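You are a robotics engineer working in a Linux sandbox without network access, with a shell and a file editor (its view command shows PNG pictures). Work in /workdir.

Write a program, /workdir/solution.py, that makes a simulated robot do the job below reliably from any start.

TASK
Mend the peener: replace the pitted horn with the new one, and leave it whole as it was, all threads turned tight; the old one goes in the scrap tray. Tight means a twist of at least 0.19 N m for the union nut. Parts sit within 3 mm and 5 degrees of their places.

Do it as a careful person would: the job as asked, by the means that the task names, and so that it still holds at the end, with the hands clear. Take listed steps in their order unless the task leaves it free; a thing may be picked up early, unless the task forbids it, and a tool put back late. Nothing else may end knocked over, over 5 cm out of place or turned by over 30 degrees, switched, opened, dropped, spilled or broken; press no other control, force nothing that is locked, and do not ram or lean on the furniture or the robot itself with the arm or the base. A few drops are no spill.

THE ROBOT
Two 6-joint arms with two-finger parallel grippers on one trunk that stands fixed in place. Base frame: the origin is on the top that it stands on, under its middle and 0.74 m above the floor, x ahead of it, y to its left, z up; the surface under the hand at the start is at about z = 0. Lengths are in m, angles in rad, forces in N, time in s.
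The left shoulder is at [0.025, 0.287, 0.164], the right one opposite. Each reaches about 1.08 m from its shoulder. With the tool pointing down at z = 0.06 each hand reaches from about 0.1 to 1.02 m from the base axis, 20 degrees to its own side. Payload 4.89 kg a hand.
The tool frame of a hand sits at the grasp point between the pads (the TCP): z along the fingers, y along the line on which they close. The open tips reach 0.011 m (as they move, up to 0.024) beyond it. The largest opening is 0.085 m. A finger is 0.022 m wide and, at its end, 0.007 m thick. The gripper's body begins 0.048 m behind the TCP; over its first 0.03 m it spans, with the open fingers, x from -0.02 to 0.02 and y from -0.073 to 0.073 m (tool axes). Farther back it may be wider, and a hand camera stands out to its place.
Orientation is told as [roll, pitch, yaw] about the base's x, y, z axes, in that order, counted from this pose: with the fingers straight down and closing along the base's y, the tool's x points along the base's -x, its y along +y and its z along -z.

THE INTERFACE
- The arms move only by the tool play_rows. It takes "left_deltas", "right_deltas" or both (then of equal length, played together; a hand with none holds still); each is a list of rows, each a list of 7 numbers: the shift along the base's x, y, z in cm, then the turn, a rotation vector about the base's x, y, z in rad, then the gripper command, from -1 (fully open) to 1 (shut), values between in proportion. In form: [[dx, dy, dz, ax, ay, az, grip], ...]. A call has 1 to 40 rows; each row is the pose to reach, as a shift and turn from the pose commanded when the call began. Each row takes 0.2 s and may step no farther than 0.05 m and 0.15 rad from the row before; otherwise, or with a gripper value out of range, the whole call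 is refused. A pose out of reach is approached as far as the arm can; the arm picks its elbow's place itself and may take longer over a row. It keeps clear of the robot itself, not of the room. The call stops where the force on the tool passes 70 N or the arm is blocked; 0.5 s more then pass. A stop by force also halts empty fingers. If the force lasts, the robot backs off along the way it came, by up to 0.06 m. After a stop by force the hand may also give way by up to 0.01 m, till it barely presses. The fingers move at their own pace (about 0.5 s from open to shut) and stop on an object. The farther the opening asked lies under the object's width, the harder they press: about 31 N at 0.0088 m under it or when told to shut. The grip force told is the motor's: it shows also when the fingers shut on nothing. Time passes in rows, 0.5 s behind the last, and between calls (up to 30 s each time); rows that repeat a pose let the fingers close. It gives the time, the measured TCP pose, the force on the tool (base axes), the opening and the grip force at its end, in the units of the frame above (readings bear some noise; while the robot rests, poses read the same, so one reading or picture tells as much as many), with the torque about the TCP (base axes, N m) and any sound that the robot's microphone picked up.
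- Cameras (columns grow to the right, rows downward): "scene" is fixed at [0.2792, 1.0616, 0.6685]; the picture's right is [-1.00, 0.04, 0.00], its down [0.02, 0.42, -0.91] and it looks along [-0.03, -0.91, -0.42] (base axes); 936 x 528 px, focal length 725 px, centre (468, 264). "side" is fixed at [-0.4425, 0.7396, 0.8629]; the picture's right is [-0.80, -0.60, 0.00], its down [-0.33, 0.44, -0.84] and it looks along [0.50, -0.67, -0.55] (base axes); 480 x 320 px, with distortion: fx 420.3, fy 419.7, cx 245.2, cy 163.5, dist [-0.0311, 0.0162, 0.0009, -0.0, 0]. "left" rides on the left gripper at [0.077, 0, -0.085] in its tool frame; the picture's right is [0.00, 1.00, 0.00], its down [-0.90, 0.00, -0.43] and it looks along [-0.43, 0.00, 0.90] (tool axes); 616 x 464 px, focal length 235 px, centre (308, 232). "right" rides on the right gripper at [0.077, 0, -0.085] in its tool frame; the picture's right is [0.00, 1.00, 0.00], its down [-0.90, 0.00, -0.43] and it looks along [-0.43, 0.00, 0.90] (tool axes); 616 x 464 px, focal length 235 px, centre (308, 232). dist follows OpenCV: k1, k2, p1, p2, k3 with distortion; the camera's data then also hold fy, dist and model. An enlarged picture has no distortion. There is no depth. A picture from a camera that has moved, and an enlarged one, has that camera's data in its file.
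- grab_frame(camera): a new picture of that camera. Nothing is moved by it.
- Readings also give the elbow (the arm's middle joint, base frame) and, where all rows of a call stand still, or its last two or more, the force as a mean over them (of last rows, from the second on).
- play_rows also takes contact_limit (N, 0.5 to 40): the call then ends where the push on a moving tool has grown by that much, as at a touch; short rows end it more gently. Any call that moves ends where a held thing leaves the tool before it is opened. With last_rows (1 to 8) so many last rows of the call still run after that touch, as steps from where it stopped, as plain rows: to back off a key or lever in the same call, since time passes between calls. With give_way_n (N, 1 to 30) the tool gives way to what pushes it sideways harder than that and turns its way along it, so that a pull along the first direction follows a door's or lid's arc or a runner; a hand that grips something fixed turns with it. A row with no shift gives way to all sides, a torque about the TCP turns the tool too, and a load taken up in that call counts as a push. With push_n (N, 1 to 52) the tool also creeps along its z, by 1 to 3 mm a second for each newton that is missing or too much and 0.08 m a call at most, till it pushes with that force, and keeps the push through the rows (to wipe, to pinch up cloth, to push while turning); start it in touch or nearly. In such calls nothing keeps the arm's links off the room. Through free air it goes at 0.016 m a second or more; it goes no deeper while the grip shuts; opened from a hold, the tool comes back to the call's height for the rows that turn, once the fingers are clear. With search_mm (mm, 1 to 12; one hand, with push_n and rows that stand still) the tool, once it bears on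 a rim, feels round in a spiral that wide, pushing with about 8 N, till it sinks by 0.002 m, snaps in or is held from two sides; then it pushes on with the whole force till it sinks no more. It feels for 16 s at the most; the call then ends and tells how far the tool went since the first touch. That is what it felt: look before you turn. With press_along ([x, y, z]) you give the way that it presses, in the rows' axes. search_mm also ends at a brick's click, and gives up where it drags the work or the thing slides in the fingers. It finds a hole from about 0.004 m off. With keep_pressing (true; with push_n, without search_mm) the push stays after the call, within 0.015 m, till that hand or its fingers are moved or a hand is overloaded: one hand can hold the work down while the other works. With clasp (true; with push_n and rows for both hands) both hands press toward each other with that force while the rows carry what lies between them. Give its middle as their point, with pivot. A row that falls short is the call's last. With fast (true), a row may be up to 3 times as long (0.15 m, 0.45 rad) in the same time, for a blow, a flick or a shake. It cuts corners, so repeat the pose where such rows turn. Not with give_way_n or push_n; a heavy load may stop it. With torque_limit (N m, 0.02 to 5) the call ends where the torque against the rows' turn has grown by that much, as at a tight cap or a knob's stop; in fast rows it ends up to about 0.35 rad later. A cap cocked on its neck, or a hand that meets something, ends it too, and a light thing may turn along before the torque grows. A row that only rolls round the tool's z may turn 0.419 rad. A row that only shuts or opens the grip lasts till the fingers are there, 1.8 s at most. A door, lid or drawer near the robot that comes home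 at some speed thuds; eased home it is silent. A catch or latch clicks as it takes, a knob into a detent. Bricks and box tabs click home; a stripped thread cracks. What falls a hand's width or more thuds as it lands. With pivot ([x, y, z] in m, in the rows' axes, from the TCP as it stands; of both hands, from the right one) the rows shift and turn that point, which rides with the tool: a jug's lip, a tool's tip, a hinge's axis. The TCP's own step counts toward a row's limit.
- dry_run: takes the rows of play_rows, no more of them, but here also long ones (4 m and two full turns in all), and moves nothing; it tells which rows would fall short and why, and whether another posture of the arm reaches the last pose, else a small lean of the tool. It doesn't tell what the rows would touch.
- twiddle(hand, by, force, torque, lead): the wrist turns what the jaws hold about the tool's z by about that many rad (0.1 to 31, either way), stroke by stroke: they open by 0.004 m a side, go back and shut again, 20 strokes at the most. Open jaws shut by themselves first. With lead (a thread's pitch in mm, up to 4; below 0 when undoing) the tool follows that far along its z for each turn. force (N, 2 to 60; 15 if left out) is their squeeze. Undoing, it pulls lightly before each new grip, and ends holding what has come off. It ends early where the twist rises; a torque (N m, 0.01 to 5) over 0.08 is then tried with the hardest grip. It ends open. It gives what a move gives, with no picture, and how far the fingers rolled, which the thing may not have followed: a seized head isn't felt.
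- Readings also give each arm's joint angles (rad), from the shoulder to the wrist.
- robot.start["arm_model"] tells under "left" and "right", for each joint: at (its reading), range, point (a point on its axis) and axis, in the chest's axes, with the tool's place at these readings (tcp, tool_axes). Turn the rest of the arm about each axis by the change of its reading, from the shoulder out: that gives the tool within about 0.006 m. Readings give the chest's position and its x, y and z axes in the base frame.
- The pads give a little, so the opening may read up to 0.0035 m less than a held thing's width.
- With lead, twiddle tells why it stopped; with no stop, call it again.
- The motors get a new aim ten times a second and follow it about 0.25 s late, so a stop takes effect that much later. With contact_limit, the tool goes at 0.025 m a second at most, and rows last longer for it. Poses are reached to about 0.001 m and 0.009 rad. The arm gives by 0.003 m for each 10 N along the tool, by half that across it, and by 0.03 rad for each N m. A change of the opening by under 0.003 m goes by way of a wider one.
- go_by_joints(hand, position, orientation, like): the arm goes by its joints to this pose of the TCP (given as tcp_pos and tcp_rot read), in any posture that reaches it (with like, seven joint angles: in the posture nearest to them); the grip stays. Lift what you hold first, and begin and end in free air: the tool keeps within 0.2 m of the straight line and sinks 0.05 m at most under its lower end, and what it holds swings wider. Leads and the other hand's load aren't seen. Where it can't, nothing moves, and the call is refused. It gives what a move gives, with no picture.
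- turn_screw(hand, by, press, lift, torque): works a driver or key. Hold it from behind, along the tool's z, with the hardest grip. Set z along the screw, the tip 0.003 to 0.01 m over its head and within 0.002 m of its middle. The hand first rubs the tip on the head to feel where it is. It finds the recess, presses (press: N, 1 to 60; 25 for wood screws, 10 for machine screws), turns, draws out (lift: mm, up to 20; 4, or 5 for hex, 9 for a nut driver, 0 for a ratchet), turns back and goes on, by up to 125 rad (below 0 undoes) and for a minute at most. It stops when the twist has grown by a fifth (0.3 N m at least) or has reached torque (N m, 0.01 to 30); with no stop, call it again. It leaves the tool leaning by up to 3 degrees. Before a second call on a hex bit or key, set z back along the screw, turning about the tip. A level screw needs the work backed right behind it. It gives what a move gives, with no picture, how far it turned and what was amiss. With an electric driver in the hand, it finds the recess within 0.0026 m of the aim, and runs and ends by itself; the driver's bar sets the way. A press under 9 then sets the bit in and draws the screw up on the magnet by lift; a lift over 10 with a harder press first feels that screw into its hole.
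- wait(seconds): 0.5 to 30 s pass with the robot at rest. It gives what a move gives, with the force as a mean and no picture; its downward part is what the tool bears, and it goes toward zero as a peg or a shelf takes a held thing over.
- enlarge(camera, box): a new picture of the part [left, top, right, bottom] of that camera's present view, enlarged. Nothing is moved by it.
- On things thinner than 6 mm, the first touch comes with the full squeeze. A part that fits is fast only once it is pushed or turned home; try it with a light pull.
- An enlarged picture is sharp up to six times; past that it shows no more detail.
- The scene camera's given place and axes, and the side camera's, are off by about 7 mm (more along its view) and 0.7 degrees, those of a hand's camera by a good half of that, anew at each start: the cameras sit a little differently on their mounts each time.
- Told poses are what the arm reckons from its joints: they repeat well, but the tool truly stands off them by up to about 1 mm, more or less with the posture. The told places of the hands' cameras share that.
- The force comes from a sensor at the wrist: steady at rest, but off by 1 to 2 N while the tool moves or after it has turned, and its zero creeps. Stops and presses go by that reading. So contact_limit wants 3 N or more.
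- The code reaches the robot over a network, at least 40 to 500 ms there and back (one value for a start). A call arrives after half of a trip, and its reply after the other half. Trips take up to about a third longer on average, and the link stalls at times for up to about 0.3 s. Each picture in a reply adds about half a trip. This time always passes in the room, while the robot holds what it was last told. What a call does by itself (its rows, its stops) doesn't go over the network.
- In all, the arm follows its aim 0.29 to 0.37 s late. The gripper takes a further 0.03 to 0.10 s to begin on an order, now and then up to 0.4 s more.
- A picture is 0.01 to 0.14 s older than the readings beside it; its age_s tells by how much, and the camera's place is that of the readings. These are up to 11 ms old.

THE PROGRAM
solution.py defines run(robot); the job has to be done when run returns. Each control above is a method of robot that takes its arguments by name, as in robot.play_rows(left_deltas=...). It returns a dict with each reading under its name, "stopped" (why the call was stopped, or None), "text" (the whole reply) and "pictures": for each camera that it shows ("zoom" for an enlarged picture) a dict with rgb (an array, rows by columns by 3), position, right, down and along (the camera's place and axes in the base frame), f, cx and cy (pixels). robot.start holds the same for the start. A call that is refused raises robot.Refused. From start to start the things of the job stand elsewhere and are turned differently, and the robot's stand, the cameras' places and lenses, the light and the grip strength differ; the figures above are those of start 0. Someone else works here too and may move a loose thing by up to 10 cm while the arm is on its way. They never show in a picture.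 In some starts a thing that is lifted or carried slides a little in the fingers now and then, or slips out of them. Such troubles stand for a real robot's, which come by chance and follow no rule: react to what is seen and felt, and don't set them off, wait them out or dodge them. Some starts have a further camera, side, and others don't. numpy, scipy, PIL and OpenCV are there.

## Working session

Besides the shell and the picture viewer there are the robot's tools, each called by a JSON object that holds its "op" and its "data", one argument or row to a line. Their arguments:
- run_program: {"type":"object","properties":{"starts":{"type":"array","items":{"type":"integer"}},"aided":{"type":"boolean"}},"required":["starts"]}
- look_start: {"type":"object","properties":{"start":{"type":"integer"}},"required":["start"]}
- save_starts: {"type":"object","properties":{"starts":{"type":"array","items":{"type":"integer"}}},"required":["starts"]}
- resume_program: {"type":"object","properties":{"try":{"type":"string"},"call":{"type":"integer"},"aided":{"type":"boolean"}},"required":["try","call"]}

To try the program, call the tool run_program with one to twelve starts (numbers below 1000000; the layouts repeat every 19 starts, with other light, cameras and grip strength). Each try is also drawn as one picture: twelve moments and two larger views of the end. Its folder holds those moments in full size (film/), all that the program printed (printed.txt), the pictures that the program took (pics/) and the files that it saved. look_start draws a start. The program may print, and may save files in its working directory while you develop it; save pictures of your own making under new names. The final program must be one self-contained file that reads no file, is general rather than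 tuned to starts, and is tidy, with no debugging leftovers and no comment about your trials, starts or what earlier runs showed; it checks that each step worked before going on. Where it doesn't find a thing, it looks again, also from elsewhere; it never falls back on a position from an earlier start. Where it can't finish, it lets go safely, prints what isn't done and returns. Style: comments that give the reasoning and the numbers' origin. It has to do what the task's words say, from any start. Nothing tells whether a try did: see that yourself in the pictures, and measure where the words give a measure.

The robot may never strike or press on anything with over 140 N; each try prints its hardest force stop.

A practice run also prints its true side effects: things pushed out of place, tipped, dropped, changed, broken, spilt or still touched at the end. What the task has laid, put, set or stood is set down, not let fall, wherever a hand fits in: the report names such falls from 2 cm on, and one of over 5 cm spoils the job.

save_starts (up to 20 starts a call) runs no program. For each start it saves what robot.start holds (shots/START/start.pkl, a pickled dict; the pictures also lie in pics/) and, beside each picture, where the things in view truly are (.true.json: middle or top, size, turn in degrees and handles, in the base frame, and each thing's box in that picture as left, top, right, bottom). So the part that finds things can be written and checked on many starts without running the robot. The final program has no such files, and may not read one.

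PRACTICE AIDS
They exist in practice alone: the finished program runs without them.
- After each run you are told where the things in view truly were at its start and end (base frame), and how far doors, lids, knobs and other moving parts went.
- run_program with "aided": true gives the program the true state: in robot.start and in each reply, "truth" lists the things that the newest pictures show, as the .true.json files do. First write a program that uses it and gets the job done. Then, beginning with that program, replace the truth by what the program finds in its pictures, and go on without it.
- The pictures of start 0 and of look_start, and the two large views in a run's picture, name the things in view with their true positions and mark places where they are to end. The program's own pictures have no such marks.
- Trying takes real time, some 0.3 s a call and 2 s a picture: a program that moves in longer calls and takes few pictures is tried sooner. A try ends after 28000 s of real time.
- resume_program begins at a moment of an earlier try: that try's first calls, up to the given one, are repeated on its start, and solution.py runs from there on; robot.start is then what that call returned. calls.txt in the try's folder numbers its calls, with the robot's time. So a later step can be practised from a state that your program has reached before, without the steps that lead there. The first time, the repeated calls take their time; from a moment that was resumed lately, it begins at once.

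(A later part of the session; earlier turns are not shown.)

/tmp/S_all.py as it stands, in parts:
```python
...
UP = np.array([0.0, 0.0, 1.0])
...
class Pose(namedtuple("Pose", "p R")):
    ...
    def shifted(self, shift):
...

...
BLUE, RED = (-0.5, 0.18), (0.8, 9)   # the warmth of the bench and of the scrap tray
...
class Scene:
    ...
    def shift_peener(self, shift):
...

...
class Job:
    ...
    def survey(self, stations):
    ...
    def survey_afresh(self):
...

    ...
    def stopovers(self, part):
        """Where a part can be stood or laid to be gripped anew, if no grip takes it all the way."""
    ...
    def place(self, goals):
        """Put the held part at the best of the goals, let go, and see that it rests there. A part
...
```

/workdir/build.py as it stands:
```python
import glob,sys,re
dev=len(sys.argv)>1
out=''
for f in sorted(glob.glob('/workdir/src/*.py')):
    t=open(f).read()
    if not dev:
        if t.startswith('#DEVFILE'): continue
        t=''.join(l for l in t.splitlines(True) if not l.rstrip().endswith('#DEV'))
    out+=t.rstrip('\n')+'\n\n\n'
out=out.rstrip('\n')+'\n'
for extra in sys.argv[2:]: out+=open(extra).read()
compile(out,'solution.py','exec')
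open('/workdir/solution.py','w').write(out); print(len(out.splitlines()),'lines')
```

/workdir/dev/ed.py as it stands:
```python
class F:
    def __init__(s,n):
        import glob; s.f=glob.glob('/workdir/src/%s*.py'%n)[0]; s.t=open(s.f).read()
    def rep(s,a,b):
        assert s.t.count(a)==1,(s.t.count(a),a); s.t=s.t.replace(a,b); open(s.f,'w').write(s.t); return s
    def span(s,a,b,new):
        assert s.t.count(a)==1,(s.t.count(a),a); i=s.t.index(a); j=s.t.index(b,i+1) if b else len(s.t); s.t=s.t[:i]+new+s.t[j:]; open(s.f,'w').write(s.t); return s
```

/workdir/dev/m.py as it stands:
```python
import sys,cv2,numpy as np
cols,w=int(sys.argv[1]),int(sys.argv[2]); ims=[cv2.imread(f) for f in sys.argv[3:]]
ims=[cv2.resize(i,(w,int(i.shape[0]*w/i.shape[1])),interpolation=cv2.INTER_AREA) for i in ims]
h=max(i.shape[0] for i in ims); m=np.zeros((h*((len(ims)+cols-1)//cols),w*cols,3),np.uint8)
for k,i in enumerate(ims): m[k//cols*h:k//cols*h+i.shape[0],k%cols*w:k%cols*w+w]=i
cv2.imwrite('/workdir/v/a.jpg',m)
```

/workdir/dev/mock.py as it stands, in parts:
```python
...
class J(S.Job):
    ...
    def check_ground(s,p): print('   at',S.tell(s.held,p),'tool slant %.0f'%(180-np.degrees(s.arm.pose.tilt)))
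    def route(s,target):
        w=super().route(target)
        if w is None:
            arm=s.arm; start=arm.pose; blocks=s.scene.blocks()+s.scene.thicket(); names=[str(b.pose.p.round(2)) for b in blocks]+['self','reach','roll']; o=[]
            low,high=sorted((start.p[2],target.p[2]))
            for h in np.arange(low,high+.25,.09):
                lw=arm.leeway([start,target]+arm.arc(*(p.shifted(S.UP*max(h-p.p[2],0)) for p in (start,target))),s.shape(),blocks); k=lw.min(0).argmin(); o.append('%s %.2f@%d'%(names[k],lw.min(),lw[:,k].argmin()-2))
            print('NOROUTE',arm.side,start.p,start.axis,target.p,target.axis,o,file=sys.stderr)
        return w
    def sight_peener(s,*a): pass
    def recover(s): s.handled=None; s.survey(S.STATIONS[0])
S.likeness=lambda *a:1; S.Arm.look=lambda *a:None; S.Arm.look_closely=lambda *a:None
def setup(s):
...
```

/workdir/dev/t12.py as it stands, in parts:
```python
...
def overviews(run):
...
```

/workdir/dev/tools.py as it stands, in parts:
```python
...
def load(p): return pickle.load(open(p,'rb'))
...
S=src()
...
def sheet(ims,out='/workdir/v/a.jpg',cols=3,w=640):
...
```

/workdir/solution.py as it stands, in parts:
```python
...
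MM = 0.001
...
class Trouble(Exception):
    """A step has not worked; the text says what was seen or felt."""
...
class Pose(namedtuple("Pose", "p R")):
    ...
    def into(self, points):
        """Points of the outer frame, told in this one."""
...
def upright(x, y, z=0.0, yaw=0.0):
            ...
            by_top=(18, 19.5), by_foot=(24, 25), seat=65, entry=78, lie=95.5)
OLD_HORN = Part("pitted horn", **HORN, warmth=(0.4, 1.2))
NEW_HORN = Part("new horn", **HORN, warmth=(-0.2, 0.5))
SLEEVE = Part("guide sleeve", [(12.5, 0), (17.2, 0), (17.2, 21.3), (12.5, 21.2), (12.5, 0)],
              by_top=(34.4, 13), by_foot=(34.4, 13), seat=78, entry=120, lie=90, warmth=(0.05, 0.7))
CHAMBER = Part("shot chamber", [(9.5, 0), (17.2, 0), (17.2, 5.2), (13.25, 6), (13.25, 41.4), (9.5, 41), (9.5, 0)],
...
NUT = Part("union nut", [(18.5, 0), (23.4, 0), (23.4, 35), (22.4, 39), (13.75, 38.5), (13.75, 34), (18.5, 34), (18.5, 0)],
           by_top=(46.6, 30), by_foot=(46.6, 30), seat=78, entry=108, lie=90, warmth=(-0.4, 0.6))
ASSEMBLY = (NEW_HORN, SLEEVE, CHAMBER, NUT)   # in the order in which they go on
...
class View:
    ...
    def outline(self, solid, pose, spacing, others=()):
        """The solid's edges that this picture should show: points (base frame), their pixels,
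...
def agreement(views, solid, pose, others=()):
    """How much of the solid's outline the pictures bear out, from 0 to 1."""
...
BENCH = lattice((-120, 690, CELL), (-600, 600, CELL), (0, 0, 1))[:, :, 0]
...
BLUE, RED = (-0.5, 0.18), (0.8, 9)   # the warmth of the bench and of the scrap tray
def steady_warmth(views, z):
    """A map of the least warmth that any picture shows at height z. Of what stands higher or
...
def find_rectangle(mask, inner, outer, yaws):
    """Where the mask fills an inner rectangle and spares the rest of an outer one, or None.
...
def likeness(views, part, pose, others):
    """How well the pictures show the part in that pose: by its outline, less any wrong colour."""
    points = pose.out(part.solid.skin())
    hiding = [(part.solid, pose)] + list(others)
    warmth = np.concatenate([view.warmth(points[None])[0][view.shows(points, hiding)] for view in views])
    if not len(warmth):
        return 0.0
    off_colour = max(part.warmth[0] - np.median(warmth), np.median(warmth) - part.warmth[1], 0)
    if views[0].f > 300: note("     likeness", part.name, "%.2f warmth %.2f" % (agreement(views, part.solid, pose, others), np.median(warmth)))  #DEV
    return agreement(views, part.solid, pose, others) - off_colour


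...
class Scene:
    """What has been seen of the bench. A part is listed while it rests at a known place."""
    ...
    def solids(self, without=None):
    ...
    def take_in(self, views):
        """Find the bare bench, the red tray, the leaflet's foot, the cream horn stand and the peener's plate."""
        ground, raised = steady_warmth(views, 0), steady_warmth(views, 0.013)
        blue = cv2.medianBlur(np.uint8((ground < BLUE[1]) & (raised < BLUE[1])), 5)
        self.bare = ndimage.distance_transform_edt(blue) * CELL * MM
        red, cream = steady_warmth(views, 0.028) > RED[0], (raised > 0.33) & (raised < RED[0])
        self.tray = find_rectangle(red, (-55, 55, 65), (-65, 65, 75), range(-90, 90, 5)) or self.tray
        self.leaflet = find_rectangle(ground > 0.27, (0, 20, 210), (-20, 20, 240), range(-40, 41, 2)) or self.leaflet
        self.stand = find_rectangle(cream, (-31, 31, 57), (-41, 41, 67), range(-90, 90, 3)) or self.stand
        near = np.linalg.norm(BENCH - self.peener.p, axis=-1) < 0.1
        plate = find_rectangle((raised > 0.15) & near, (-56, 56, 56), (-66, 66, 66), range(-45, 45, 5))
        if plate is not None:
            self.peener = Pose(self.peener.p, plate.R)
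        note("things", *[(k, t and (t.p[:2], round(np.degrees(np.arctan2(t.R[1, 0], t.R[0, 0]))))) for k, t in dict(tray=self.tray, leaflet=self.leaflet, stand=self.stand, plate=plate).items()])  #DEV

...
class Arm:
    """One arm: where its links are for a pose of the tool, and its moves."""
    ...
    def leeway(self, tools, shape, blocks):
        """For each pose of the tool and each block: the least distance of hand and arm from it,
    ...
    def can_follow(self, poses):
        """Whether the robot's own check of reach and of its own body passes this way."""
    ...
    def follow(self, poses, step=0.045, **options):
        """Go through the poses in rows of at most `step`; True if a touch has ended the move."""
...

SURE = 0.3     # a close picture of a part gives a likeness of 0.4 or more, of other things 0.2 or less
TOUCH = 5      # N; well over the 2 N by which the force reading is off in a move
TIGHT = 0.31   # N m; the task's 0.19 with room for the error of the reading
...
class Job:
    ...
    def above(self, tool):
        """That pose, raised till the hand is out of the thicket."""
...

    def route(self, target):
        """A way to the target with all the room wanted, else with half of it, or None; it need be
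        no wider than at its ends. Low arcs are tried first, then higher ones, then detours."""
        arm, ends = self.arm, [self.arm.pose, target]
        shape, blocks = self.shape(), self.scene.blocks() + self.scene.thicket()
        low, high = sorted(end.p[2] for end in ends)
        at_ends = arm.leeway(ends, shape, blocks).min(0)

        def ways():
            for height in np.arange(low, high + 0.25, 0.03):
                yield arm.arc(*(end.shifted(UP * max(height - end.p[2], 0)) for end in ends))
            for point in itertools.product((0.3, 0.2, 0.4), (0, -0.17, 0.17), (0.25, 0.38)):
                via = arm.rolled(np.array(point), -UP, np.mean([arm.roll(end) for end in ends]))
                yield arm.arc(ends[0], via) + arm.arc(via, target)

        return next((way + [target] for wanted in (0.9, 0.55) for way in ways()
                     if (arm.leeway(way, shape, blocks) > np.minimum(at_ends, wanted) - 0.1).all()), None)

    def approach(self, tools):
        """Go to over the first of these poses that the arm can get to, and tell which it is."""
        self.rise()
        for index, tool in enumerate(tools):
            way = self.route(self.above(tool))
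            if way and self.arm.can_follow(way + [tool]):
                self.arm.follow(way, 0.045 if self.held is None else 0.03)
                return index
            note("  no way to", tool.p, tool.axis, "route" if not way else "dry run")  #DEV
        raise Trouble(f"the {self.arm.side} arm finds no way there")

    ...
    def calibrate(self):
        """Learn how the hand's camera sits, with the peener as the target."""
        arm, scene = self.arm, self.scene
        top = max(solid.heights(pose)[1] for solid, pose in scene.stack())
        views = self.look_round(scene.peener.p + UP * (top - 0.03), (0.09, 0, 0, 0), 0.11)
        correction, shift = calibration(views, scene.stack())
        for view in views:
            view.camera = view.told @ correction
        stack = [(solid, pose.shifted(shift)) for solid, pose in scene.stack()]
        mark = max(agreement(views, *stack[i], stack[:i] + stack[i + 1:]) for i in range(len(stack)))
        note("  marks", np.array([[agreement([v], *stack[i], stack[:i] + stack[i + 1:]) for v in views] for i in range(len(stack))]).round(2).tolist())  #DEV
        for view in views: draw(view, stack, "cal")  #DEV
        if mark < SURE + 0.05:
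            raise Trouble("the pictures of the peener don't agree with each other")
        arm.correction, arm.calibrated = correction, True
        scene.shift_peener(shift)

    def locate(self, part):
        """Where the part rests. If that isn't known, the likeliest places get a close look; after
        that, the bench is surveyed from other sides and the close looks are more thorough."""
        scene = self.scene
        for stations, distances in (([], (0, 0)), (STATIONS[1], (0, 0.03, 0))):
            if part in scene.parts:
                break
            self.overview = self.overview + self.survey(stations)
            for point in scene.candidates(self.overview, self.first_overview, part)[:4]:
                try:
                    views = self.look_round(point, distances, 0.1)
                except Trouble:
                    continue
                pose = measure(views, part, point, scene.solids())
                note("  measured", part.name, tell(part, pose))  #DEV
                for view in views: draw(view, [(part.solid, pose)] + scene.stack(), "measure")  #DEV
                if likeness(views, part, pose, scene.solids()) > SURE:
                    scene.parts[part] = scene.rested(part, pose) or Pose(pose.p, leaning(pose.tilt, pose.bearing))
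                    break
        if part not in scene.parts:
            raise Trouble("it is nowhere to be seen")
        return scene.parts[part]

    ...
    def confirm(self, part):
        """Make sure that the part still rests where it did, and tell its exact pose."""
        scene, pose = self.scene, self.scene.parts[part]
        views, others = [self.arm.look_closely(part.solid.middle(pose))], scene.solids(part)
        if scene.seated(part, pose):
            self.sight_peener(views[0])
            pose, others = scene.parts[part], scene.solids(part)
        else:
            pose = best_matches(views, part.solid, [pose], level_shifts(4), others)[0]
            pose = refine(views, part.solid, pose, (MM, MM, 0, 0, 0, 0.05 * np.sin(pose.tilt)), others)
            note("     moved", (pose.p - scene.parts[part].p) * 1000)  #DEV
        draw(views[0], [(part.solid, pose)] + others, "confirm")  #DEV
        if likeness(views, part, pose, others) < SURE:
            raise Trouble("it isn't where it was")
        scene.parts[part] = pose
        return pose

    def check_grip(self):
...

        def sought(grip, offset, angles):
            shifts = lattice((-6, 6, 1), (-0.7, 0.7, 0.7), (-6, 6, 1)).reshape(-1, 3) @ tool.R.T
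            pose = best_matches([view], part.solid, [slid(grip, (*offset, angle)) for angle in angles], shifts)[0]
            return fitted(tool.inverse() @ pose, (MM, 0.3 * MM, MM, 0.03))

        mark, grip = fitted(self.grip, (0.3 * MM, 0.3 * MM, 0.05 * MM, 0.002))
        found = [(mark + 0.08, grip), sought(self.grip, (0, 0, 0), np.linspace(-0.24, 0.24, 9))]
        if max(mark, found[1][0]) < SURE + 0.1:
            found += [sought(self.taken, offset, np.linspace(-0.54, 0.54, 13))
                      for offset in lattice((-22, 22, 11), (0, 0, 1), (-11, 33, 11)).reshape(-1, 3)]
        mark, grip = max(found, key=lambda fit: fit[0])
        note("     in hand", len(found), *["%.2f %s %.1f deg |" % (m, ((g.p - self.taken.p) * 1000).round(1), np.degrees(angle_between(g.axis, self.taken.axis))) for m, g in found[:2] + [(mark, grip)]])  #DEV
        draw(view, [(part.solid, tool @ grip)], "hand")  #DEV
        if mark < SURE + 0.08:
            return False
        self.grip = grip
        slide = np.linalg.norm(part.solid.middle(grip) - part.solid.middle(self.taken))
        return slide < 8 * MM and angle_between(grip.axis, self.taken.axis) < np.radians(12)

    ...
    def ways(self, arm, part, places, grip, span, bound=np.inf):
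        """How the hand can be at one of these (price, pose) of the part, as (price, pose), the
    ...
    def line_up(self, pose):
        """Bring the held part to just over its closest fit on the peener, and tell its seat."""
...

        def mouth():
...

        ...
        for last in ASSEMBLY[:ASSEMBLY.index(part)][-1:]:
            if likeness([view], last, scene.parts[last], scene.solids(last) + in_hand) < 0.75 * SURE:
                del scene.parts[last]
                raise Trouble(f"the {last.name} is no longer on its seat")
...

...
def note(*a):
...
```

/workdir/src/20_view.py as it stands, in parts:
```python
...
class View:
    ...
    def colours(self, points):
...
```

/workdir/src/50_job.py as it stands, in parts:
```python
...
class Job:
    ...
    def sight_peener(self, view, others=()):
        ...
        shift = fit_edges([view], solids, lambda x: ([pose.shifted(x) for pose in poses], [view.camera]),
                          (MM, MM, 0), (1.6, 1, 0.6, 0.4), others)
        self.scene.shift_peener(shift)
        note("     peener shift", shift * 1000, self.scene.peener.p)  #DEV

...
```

```bash
cd /workdir/dev && cat > e26.py <<'E'
from ed import F
f=F('10')
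f.rep("warmth=(0.4, 1.2)","warmth=(0.55, 1.5)").rep("warmth=(0.05, 0.7)","warmth=(0.05, 0.9)").rep("warmth=(-0.4, 0.6)","warmth=(-0.4, 0.9)")
f=F('30')
f.rep("others) - off_colour","others) - 3 * off_colour")
f.span("        red, cream = steady","        if plate is not None:",'''        red = steady_warmth(views, 0.028) > RED[0]
        self.tray = find_rectangle(red, (-55, 55, 65), (-65, 65, 75), range(-90, 90, 5)) or self.tray
        self.leaflet = find_rectangle(ground > 0.27, (0, 20, 210), (-20, 20, 240), range(-40, 41, 2)) or self.leaflet
        # Farther from the peener, the leaflet and the robot's own links are cream too.
        apart = np.linalg.norm(BENCH - self.peener.p, axis=-1)
        cream = (raised > 0.33) & (raised < RED[0]) | (apart > 0.4)
        if self.leaflet is not None:
            cream |= (self.leaflet.into(BENCH)[..., 0] > 0) & (np.abs(self.leaflet.into(BENCH)[..., 1]) < 0.25)
        self.stand = find_rectangle(cream, (-31, 31, 57), (-41, 41, 67), range(-90, 90, 3)) or self.stand
        plate = find_rectangle((raised > 0.15) & (apart < 0.1), (-56, 56, 56), (-66, 66, 66), range(-45, 45, 5))
''')
f=F('50')
f.rep("SURE = 0.3     # a close picture of a part gives a likeness of 0.4 or more, of other things 0.2 or less\n",
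"SEEN = 0.28    # close pictures bear out 0.4 or more of a part's outline, or 0.2 where it isn't;\nFOUND = 0.38   # but the best of many wrong poses may come to 0.3\n")
f.rep("if mark < SURE + 0.05:","if mark < FOUND:")
f.rep("scene.solids()) > SURE:","scene.solids()) > FOUND:")
f.rep("        if likeness(views, part, pose, others) < SURE:","        likeness(views, part, pose, others)  #DEV\n        if agreement(views, part.solid, pose, others) < SEEN:")
f.rep("< SURE + 0.1:","< FOUND + 0.03:").rep("if mark < SURE + 0.08:","if mark < FOUND:")
f.rep('''            if likeness([view], last, scene.parts[last], scene.solids(last) + in_hand) < 0.75 * SURE:
''','''            below, others = (last.solid, scene.parts[last]), scene.solids(last) + in_hand
            likeness([view], last, scene.parts[last], others); note("     points", len(view.outline(*below, 1.5 * MM, others)[0]))  #DEV
            if len(view.outline(*below, 1.5 * MM, others)[0]) > 40 and agreement([view], *below, others) < 0.8 * SEEN:
''')
f.rep('''    def route(self, target):
        """A way to the target with all the room wanted, else with half of it, or None; it need be
        no wider than at its ends. Low arcs are tried first, then higher ones, then detours."""''','''    def routes(self, target):
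        """Ways to the target with all the room wanted, then those with half of it; they need be
        no wider than at their ends. Low arcs come first, then higher ones, then detours."""''')
f.rep('''        return next((way + [target] for wanted in (0.9, 0.55) for way in ways()
                     if (arm.leeway(way, shape, blocks) > np.minimum(at_ends, wanted) - 0.1).all()), None)
''','''        return (way + [target] for wanted in (0.9, 0.55) for way in ways()
                if (arm.leeway(way, shape, blocks) > np.minimum(at_ends, wanted) - 0.1).all())
''')
f.span("            way = self.route(self.above(tool))","        raise Trouble(f\"the {self.arm.side} arm finds",'''            for way in itertools.islice(self.routes(self.above(tool)), 0, 21, 5):
                if self.arm.can_follow(way + [tool]):
                    self.arm.follow(way, 0.045 if self.held is None else 0.03)
                    return index
            note("  no way to", tool.p, tool.axis)  #DEV
''')
t=open('mock.py').read(); a=t.index("    def route("); b=t.index("    def sight_peener"); t=t[:a]+t[b:]
t=t.replace("S.likeness=lambda *a:1;","import types; S.likeness=S.agreement=lambda *a:1;").replace("S.Arm.look_closely=lambda *a:None","S.Arm.look_closely=lambda *a:types.SimpleNamespace(outline=lambda *a:[[]])")
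open('mock.py','w').write(t)
E
python3 e26.py; cd ..; python3 build.py dev; grep -n SURE solution.py; cd dev; python3 m.py 4 480 $(ls ../runs/013_start44/d*stack.jpg) $(ls ../runs/013_start47/d*stack.jpg); cp ../v/a.jpg ../v/b.jpg; cat > t14.py <<'E'
from t12 import *
import io,contextlib
L=load('layouts.pkl')
for run in sys.argv[1:]:
    T=L[int(run.split('start')[1])%19]; out=[]
    for o in overviews(run)[:4]:
        sc=S.Scene(); sc.peener=S.upright(*T['union nut']['centre'][:2])
        with contextlib.redirect_stdout(io.StringIO()): sc.take_in(o)
        out.append([None if p is None else round(np.linalg.norm(p.p[:2]-T[n]['centre'][:2])*1000) for p,n in ((sc.tray,'scrap tray'),(sc.stand,'horn stand'),(sc.leaflet,'leaflet'))])
    print(run,out)
E
python3 t14.py $(cd ../runs; ls -d 012* 013*)
```

```text
1701 lines
012_start19 [[1, 1, 94]]
012_start20 [[2, 1, 95], [2, 1, 95]]
012_start22 [[2, 1, 96]]
012_start23 [[2, 1, 96]]
012_start24 [[2, 2, 95]]
012_start26 [[1, 3, 93], [1, 3, 95], [1, 3, 93], [2, 3, 93]]
012_start27 [[2, 1, 95], [1, 2, 96], [2, 1, 95]]
012_start30 [[0, 1, 94]]
012_start31 [[2, 1, 94], [2, 291, None], [2, None, 95], [2, None, None]]
012_start33 [[2, 2, 96], [2, 2, 96]]
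012_start36 [[1, 1, 95]]
012_start37 [[1, 3, 93]]
013_start38 [[1, 2, 94], [1, 1, 94], [4, 1, 94], [4, 1, 94]]
013_start41 [[1, None, 93], [1, None, 93], [1, None, 93], [1, None, 93]]
013_start44 [[3, 2, 95], [3, 2, 95], [3, 2, 95], [4, 2, 95]]
013_start47 [[2, 1, 96], [2, 1, 96], [4, None, 96], [4, 203, 96]]
013_start51 [[1, 1, 95], [1, 1, 94], [3, 2, 96], [2, 1, 96]]
013_start54 [[1, 0, 95], [1, 0, 95], [2, 0, 95], [1, 0, 95]]
```

View /workdir/v/b.jpg

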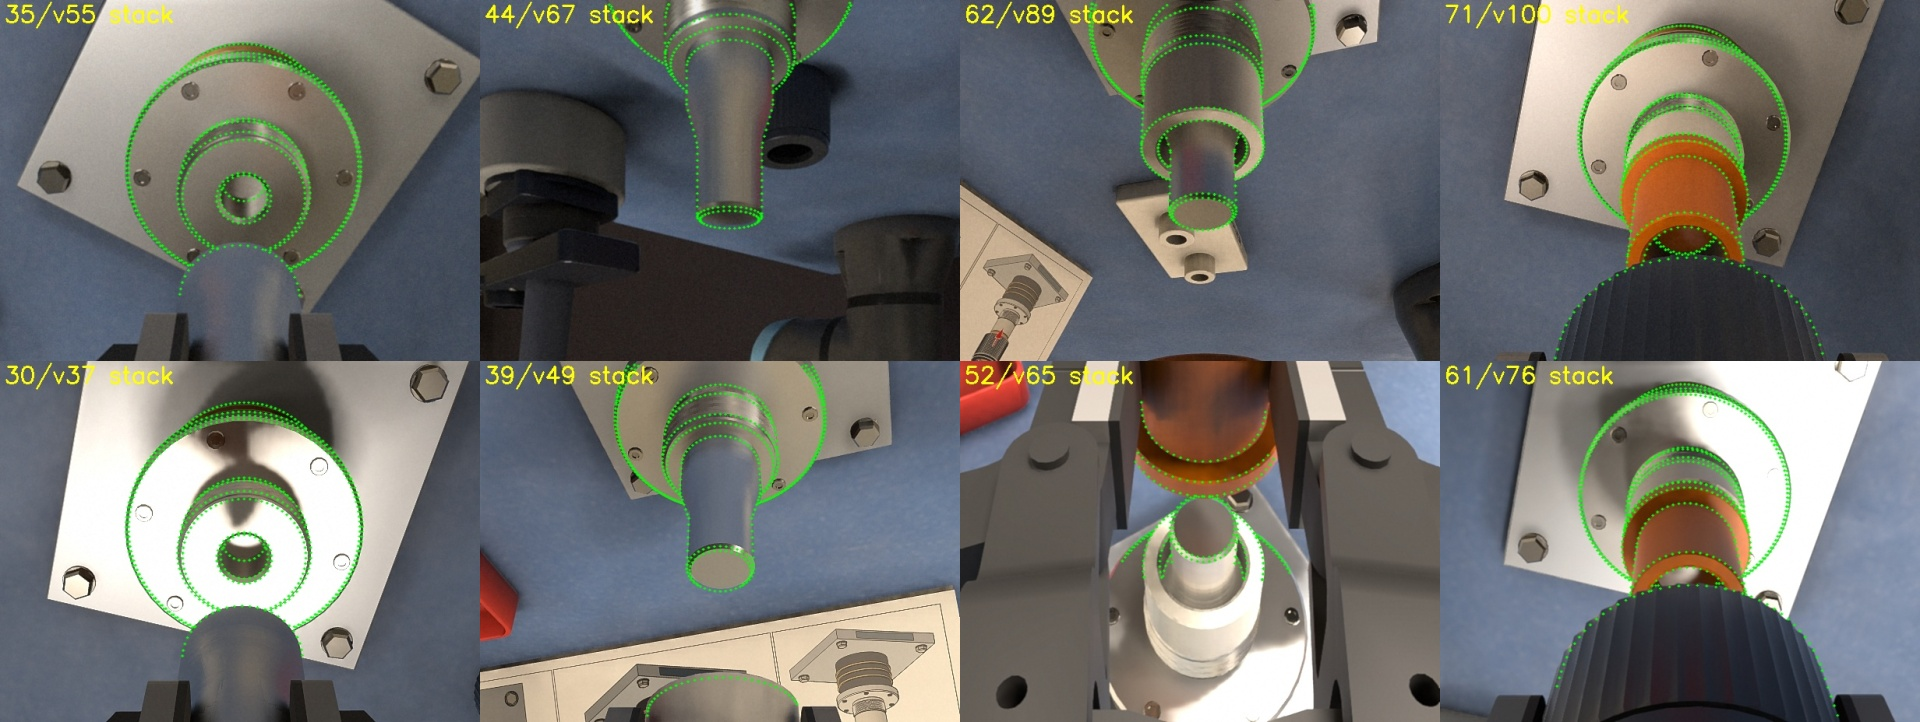

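```bash
cd /workdir/dev && cat > e27.py <<'E'
from ed import F
f=F('30')
f.span("        # Farther from the peener, the","        if plate is not None:",'''        apart = np.linalg.norm(BENCH - self.peener.p, axis=-1)
        # What is unseen or far off must not pass for bare bench round the stand.
        covered = ~(raised < BLUE[1]) | (apart > 0.4)
        self.stand = find_rectangle(covered, (-31, 31, 57), (-41, 41, 67), range(-90, 90, 3)) or self.stand
        plate = find_rectangle((raised > 0.15) & (apart < 0.1), (-56, 56, 56), (-66, 66, 66), range(-45, 45, 5))
''')
f=F('50')
f.rep('''(MM, MM, 0), (1.6, 1, 0.6, 0.4), others)
        self.scene.shift_peener(shift)
''','''(MM, MM, 0.5 * MM), (1.6, 1, 0.6, 0.4), others)
        self.scene.shift_peener(shift * (1, 1, 0))
        view.camera = view.camera.shifted(-shift * UP)
''')
E
python3 e27.py; python3 t14.py $(cd ../runs; ls -d 012* 013*); grep -h "rim" ../runs/013*/log.txt;  grep -h -A2 "TEST other" ../runs/013*/log.txt | cut -c1-250
```

```text
012_start19 [[1, 3, 94]]
012_start20 [[2, 4, 95], [2, 4, 95]]
012_start22 [[2, 4, 96]]
012_start23 [[2, 3, 96]]
012_start24 [[2, 3, 95]]
012_start26 [[1, 4, 93], [1, 4, 95], [1, 4, 93], [2, 4, 93]]
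012_start27 [[2, 2, 95], [1, 3, 96], [2, 2, 95]]
012_start30 [[0, 1, 94]]
012_start31 [[2, 3, 94], [2, 218, None], [2, 465, 95], [2, 465, None]]
012_start33 [[2, 3, 96], [2, 3, 96]]
012_start36 [[1, 3, 95]]
012_start37 [[1, 1, 93]]
013_start38 [[1, 2, 94], [1, 2, 94], [4, 2, 94], [4, 2, 94]]
013_start41 [[1, 1, 93], [1, 1, 93], [1, 1, 93], [1, 1, 93]]
013_start44 [[3, 3, 95], [3, 3, 95], [3, 3, 95], [4, 3, 95]]
013_start47 [[2, 4, 96], [2, 4, 96], [4, 3, 96], [4, 3, 96]]
013_start51 [[1, 464, 95], [1, 464, 94], [3, 3, 96], [2, 3, 96]]
013_start54 [[1, 2, 95], [1, 2, 95], [2, 2, 95], [1, 2, 95]]
  TEST other arm
   dry left hand would fall short: row 10, 11, 12, 13, 14, 15 (row 10: the arm would meet the robot's body; short by 0.031 m and 0.087 rad; another posture of the arm reaches the last pose)
  no way to [-0.074   0.1599  0.68  ] [-0. -0. -1.] dry run
--
  TEST other arm
calibration [ 0.0971 -0.2954 -2.7554 -5.0759  0.7296  7.9445 -0.7186 -0.2311] [ 0.3005 -0.3017 -2.3867 -4.0774  5.6231  6.9945 -2.3178 -1.8175]
  marks [[0.43, 0.41, 0.36, 0.44], [0.6, 0.54, 0.59, 0.32], [0.41, 0.5, 0.56, 0.33]]
--
  TEST other arm
calibration [ 1.1137  0.5856 -0.9793  2.0876 -0.0787 -0.9019  1.059  -0.594 ] [ 1.2362  0.6691 -1.6195  2.1723  6.5641 -4.6535  3.5964  2.258 ]
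  marks [[0.41, 0.43, 0.47, 0.52], [0.59, 0.6, 0.62, 0.56], [0.71, 0.58, 0.5, 0.54]]
--
  TEST other arm
calibration [-0.9808 -0.1504 -3.773   1.4098 -0.2264 -2.7932 -8.9729  1.7717] [-0.8512 -0.1639 -4.2685  1.0918 -2.0475 -3.3101 -6.672   4.5205]
  marks [[0.44, 0.43, 0.43, 0.47], [0.61, 0.53, 0.56, 0.6]]
--
  TEST other arm
calibration [ 0.5655 -0.8474  0.3612 -2.1826  0.184   1.1459  1.7082 -0.5286] [ 0.7376 -0.4896 -0.39   -2.4939 -4.077   2.2949  4.523   0.1214]
  marks [[0.4, 0.44, 0.4, 0.48], [0.61, 0.54, 0.62, 0.61]]
```

```bash
cd /workdir/dev && cat > e28.py <<'E'
from ed import F
f=F('50')
f.rep('''"""Before a part is set down: the bench there must still be bare, or the tray still there."""''',
'''"""Before a part is set down: the bench there must still be bare, or the tray still there.
        If not, the part is put by, which frees the hand for a new survey."""''')
f.rep('''            self.survey_afresh()
            raise Trouble("the place''','''            self.scene.bare[np.linalg.norm(BENCH - disc.mean(0), axis=-1) < 0.08] = 0
            self.place(self.stopovers(part))
            raise Trouble("the place''')
E
python3 e28.py; cat > t15.py <<'E'
from t12 import *
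ims=[]
for run in ('013_start51','013_start41','012_start31'):
    o=overviews(run)[0]; r=S.steady_warmth(o,.013)
    ims+=[o[0].colours(S.BENCH+S.UP*.013),np.repeat(np.uint8(~(r<.18))[...,None]*255,3,2)]
sheet(ims,cols=2,w=600)
E
python3 t15.py
```

```text
(no output)
```

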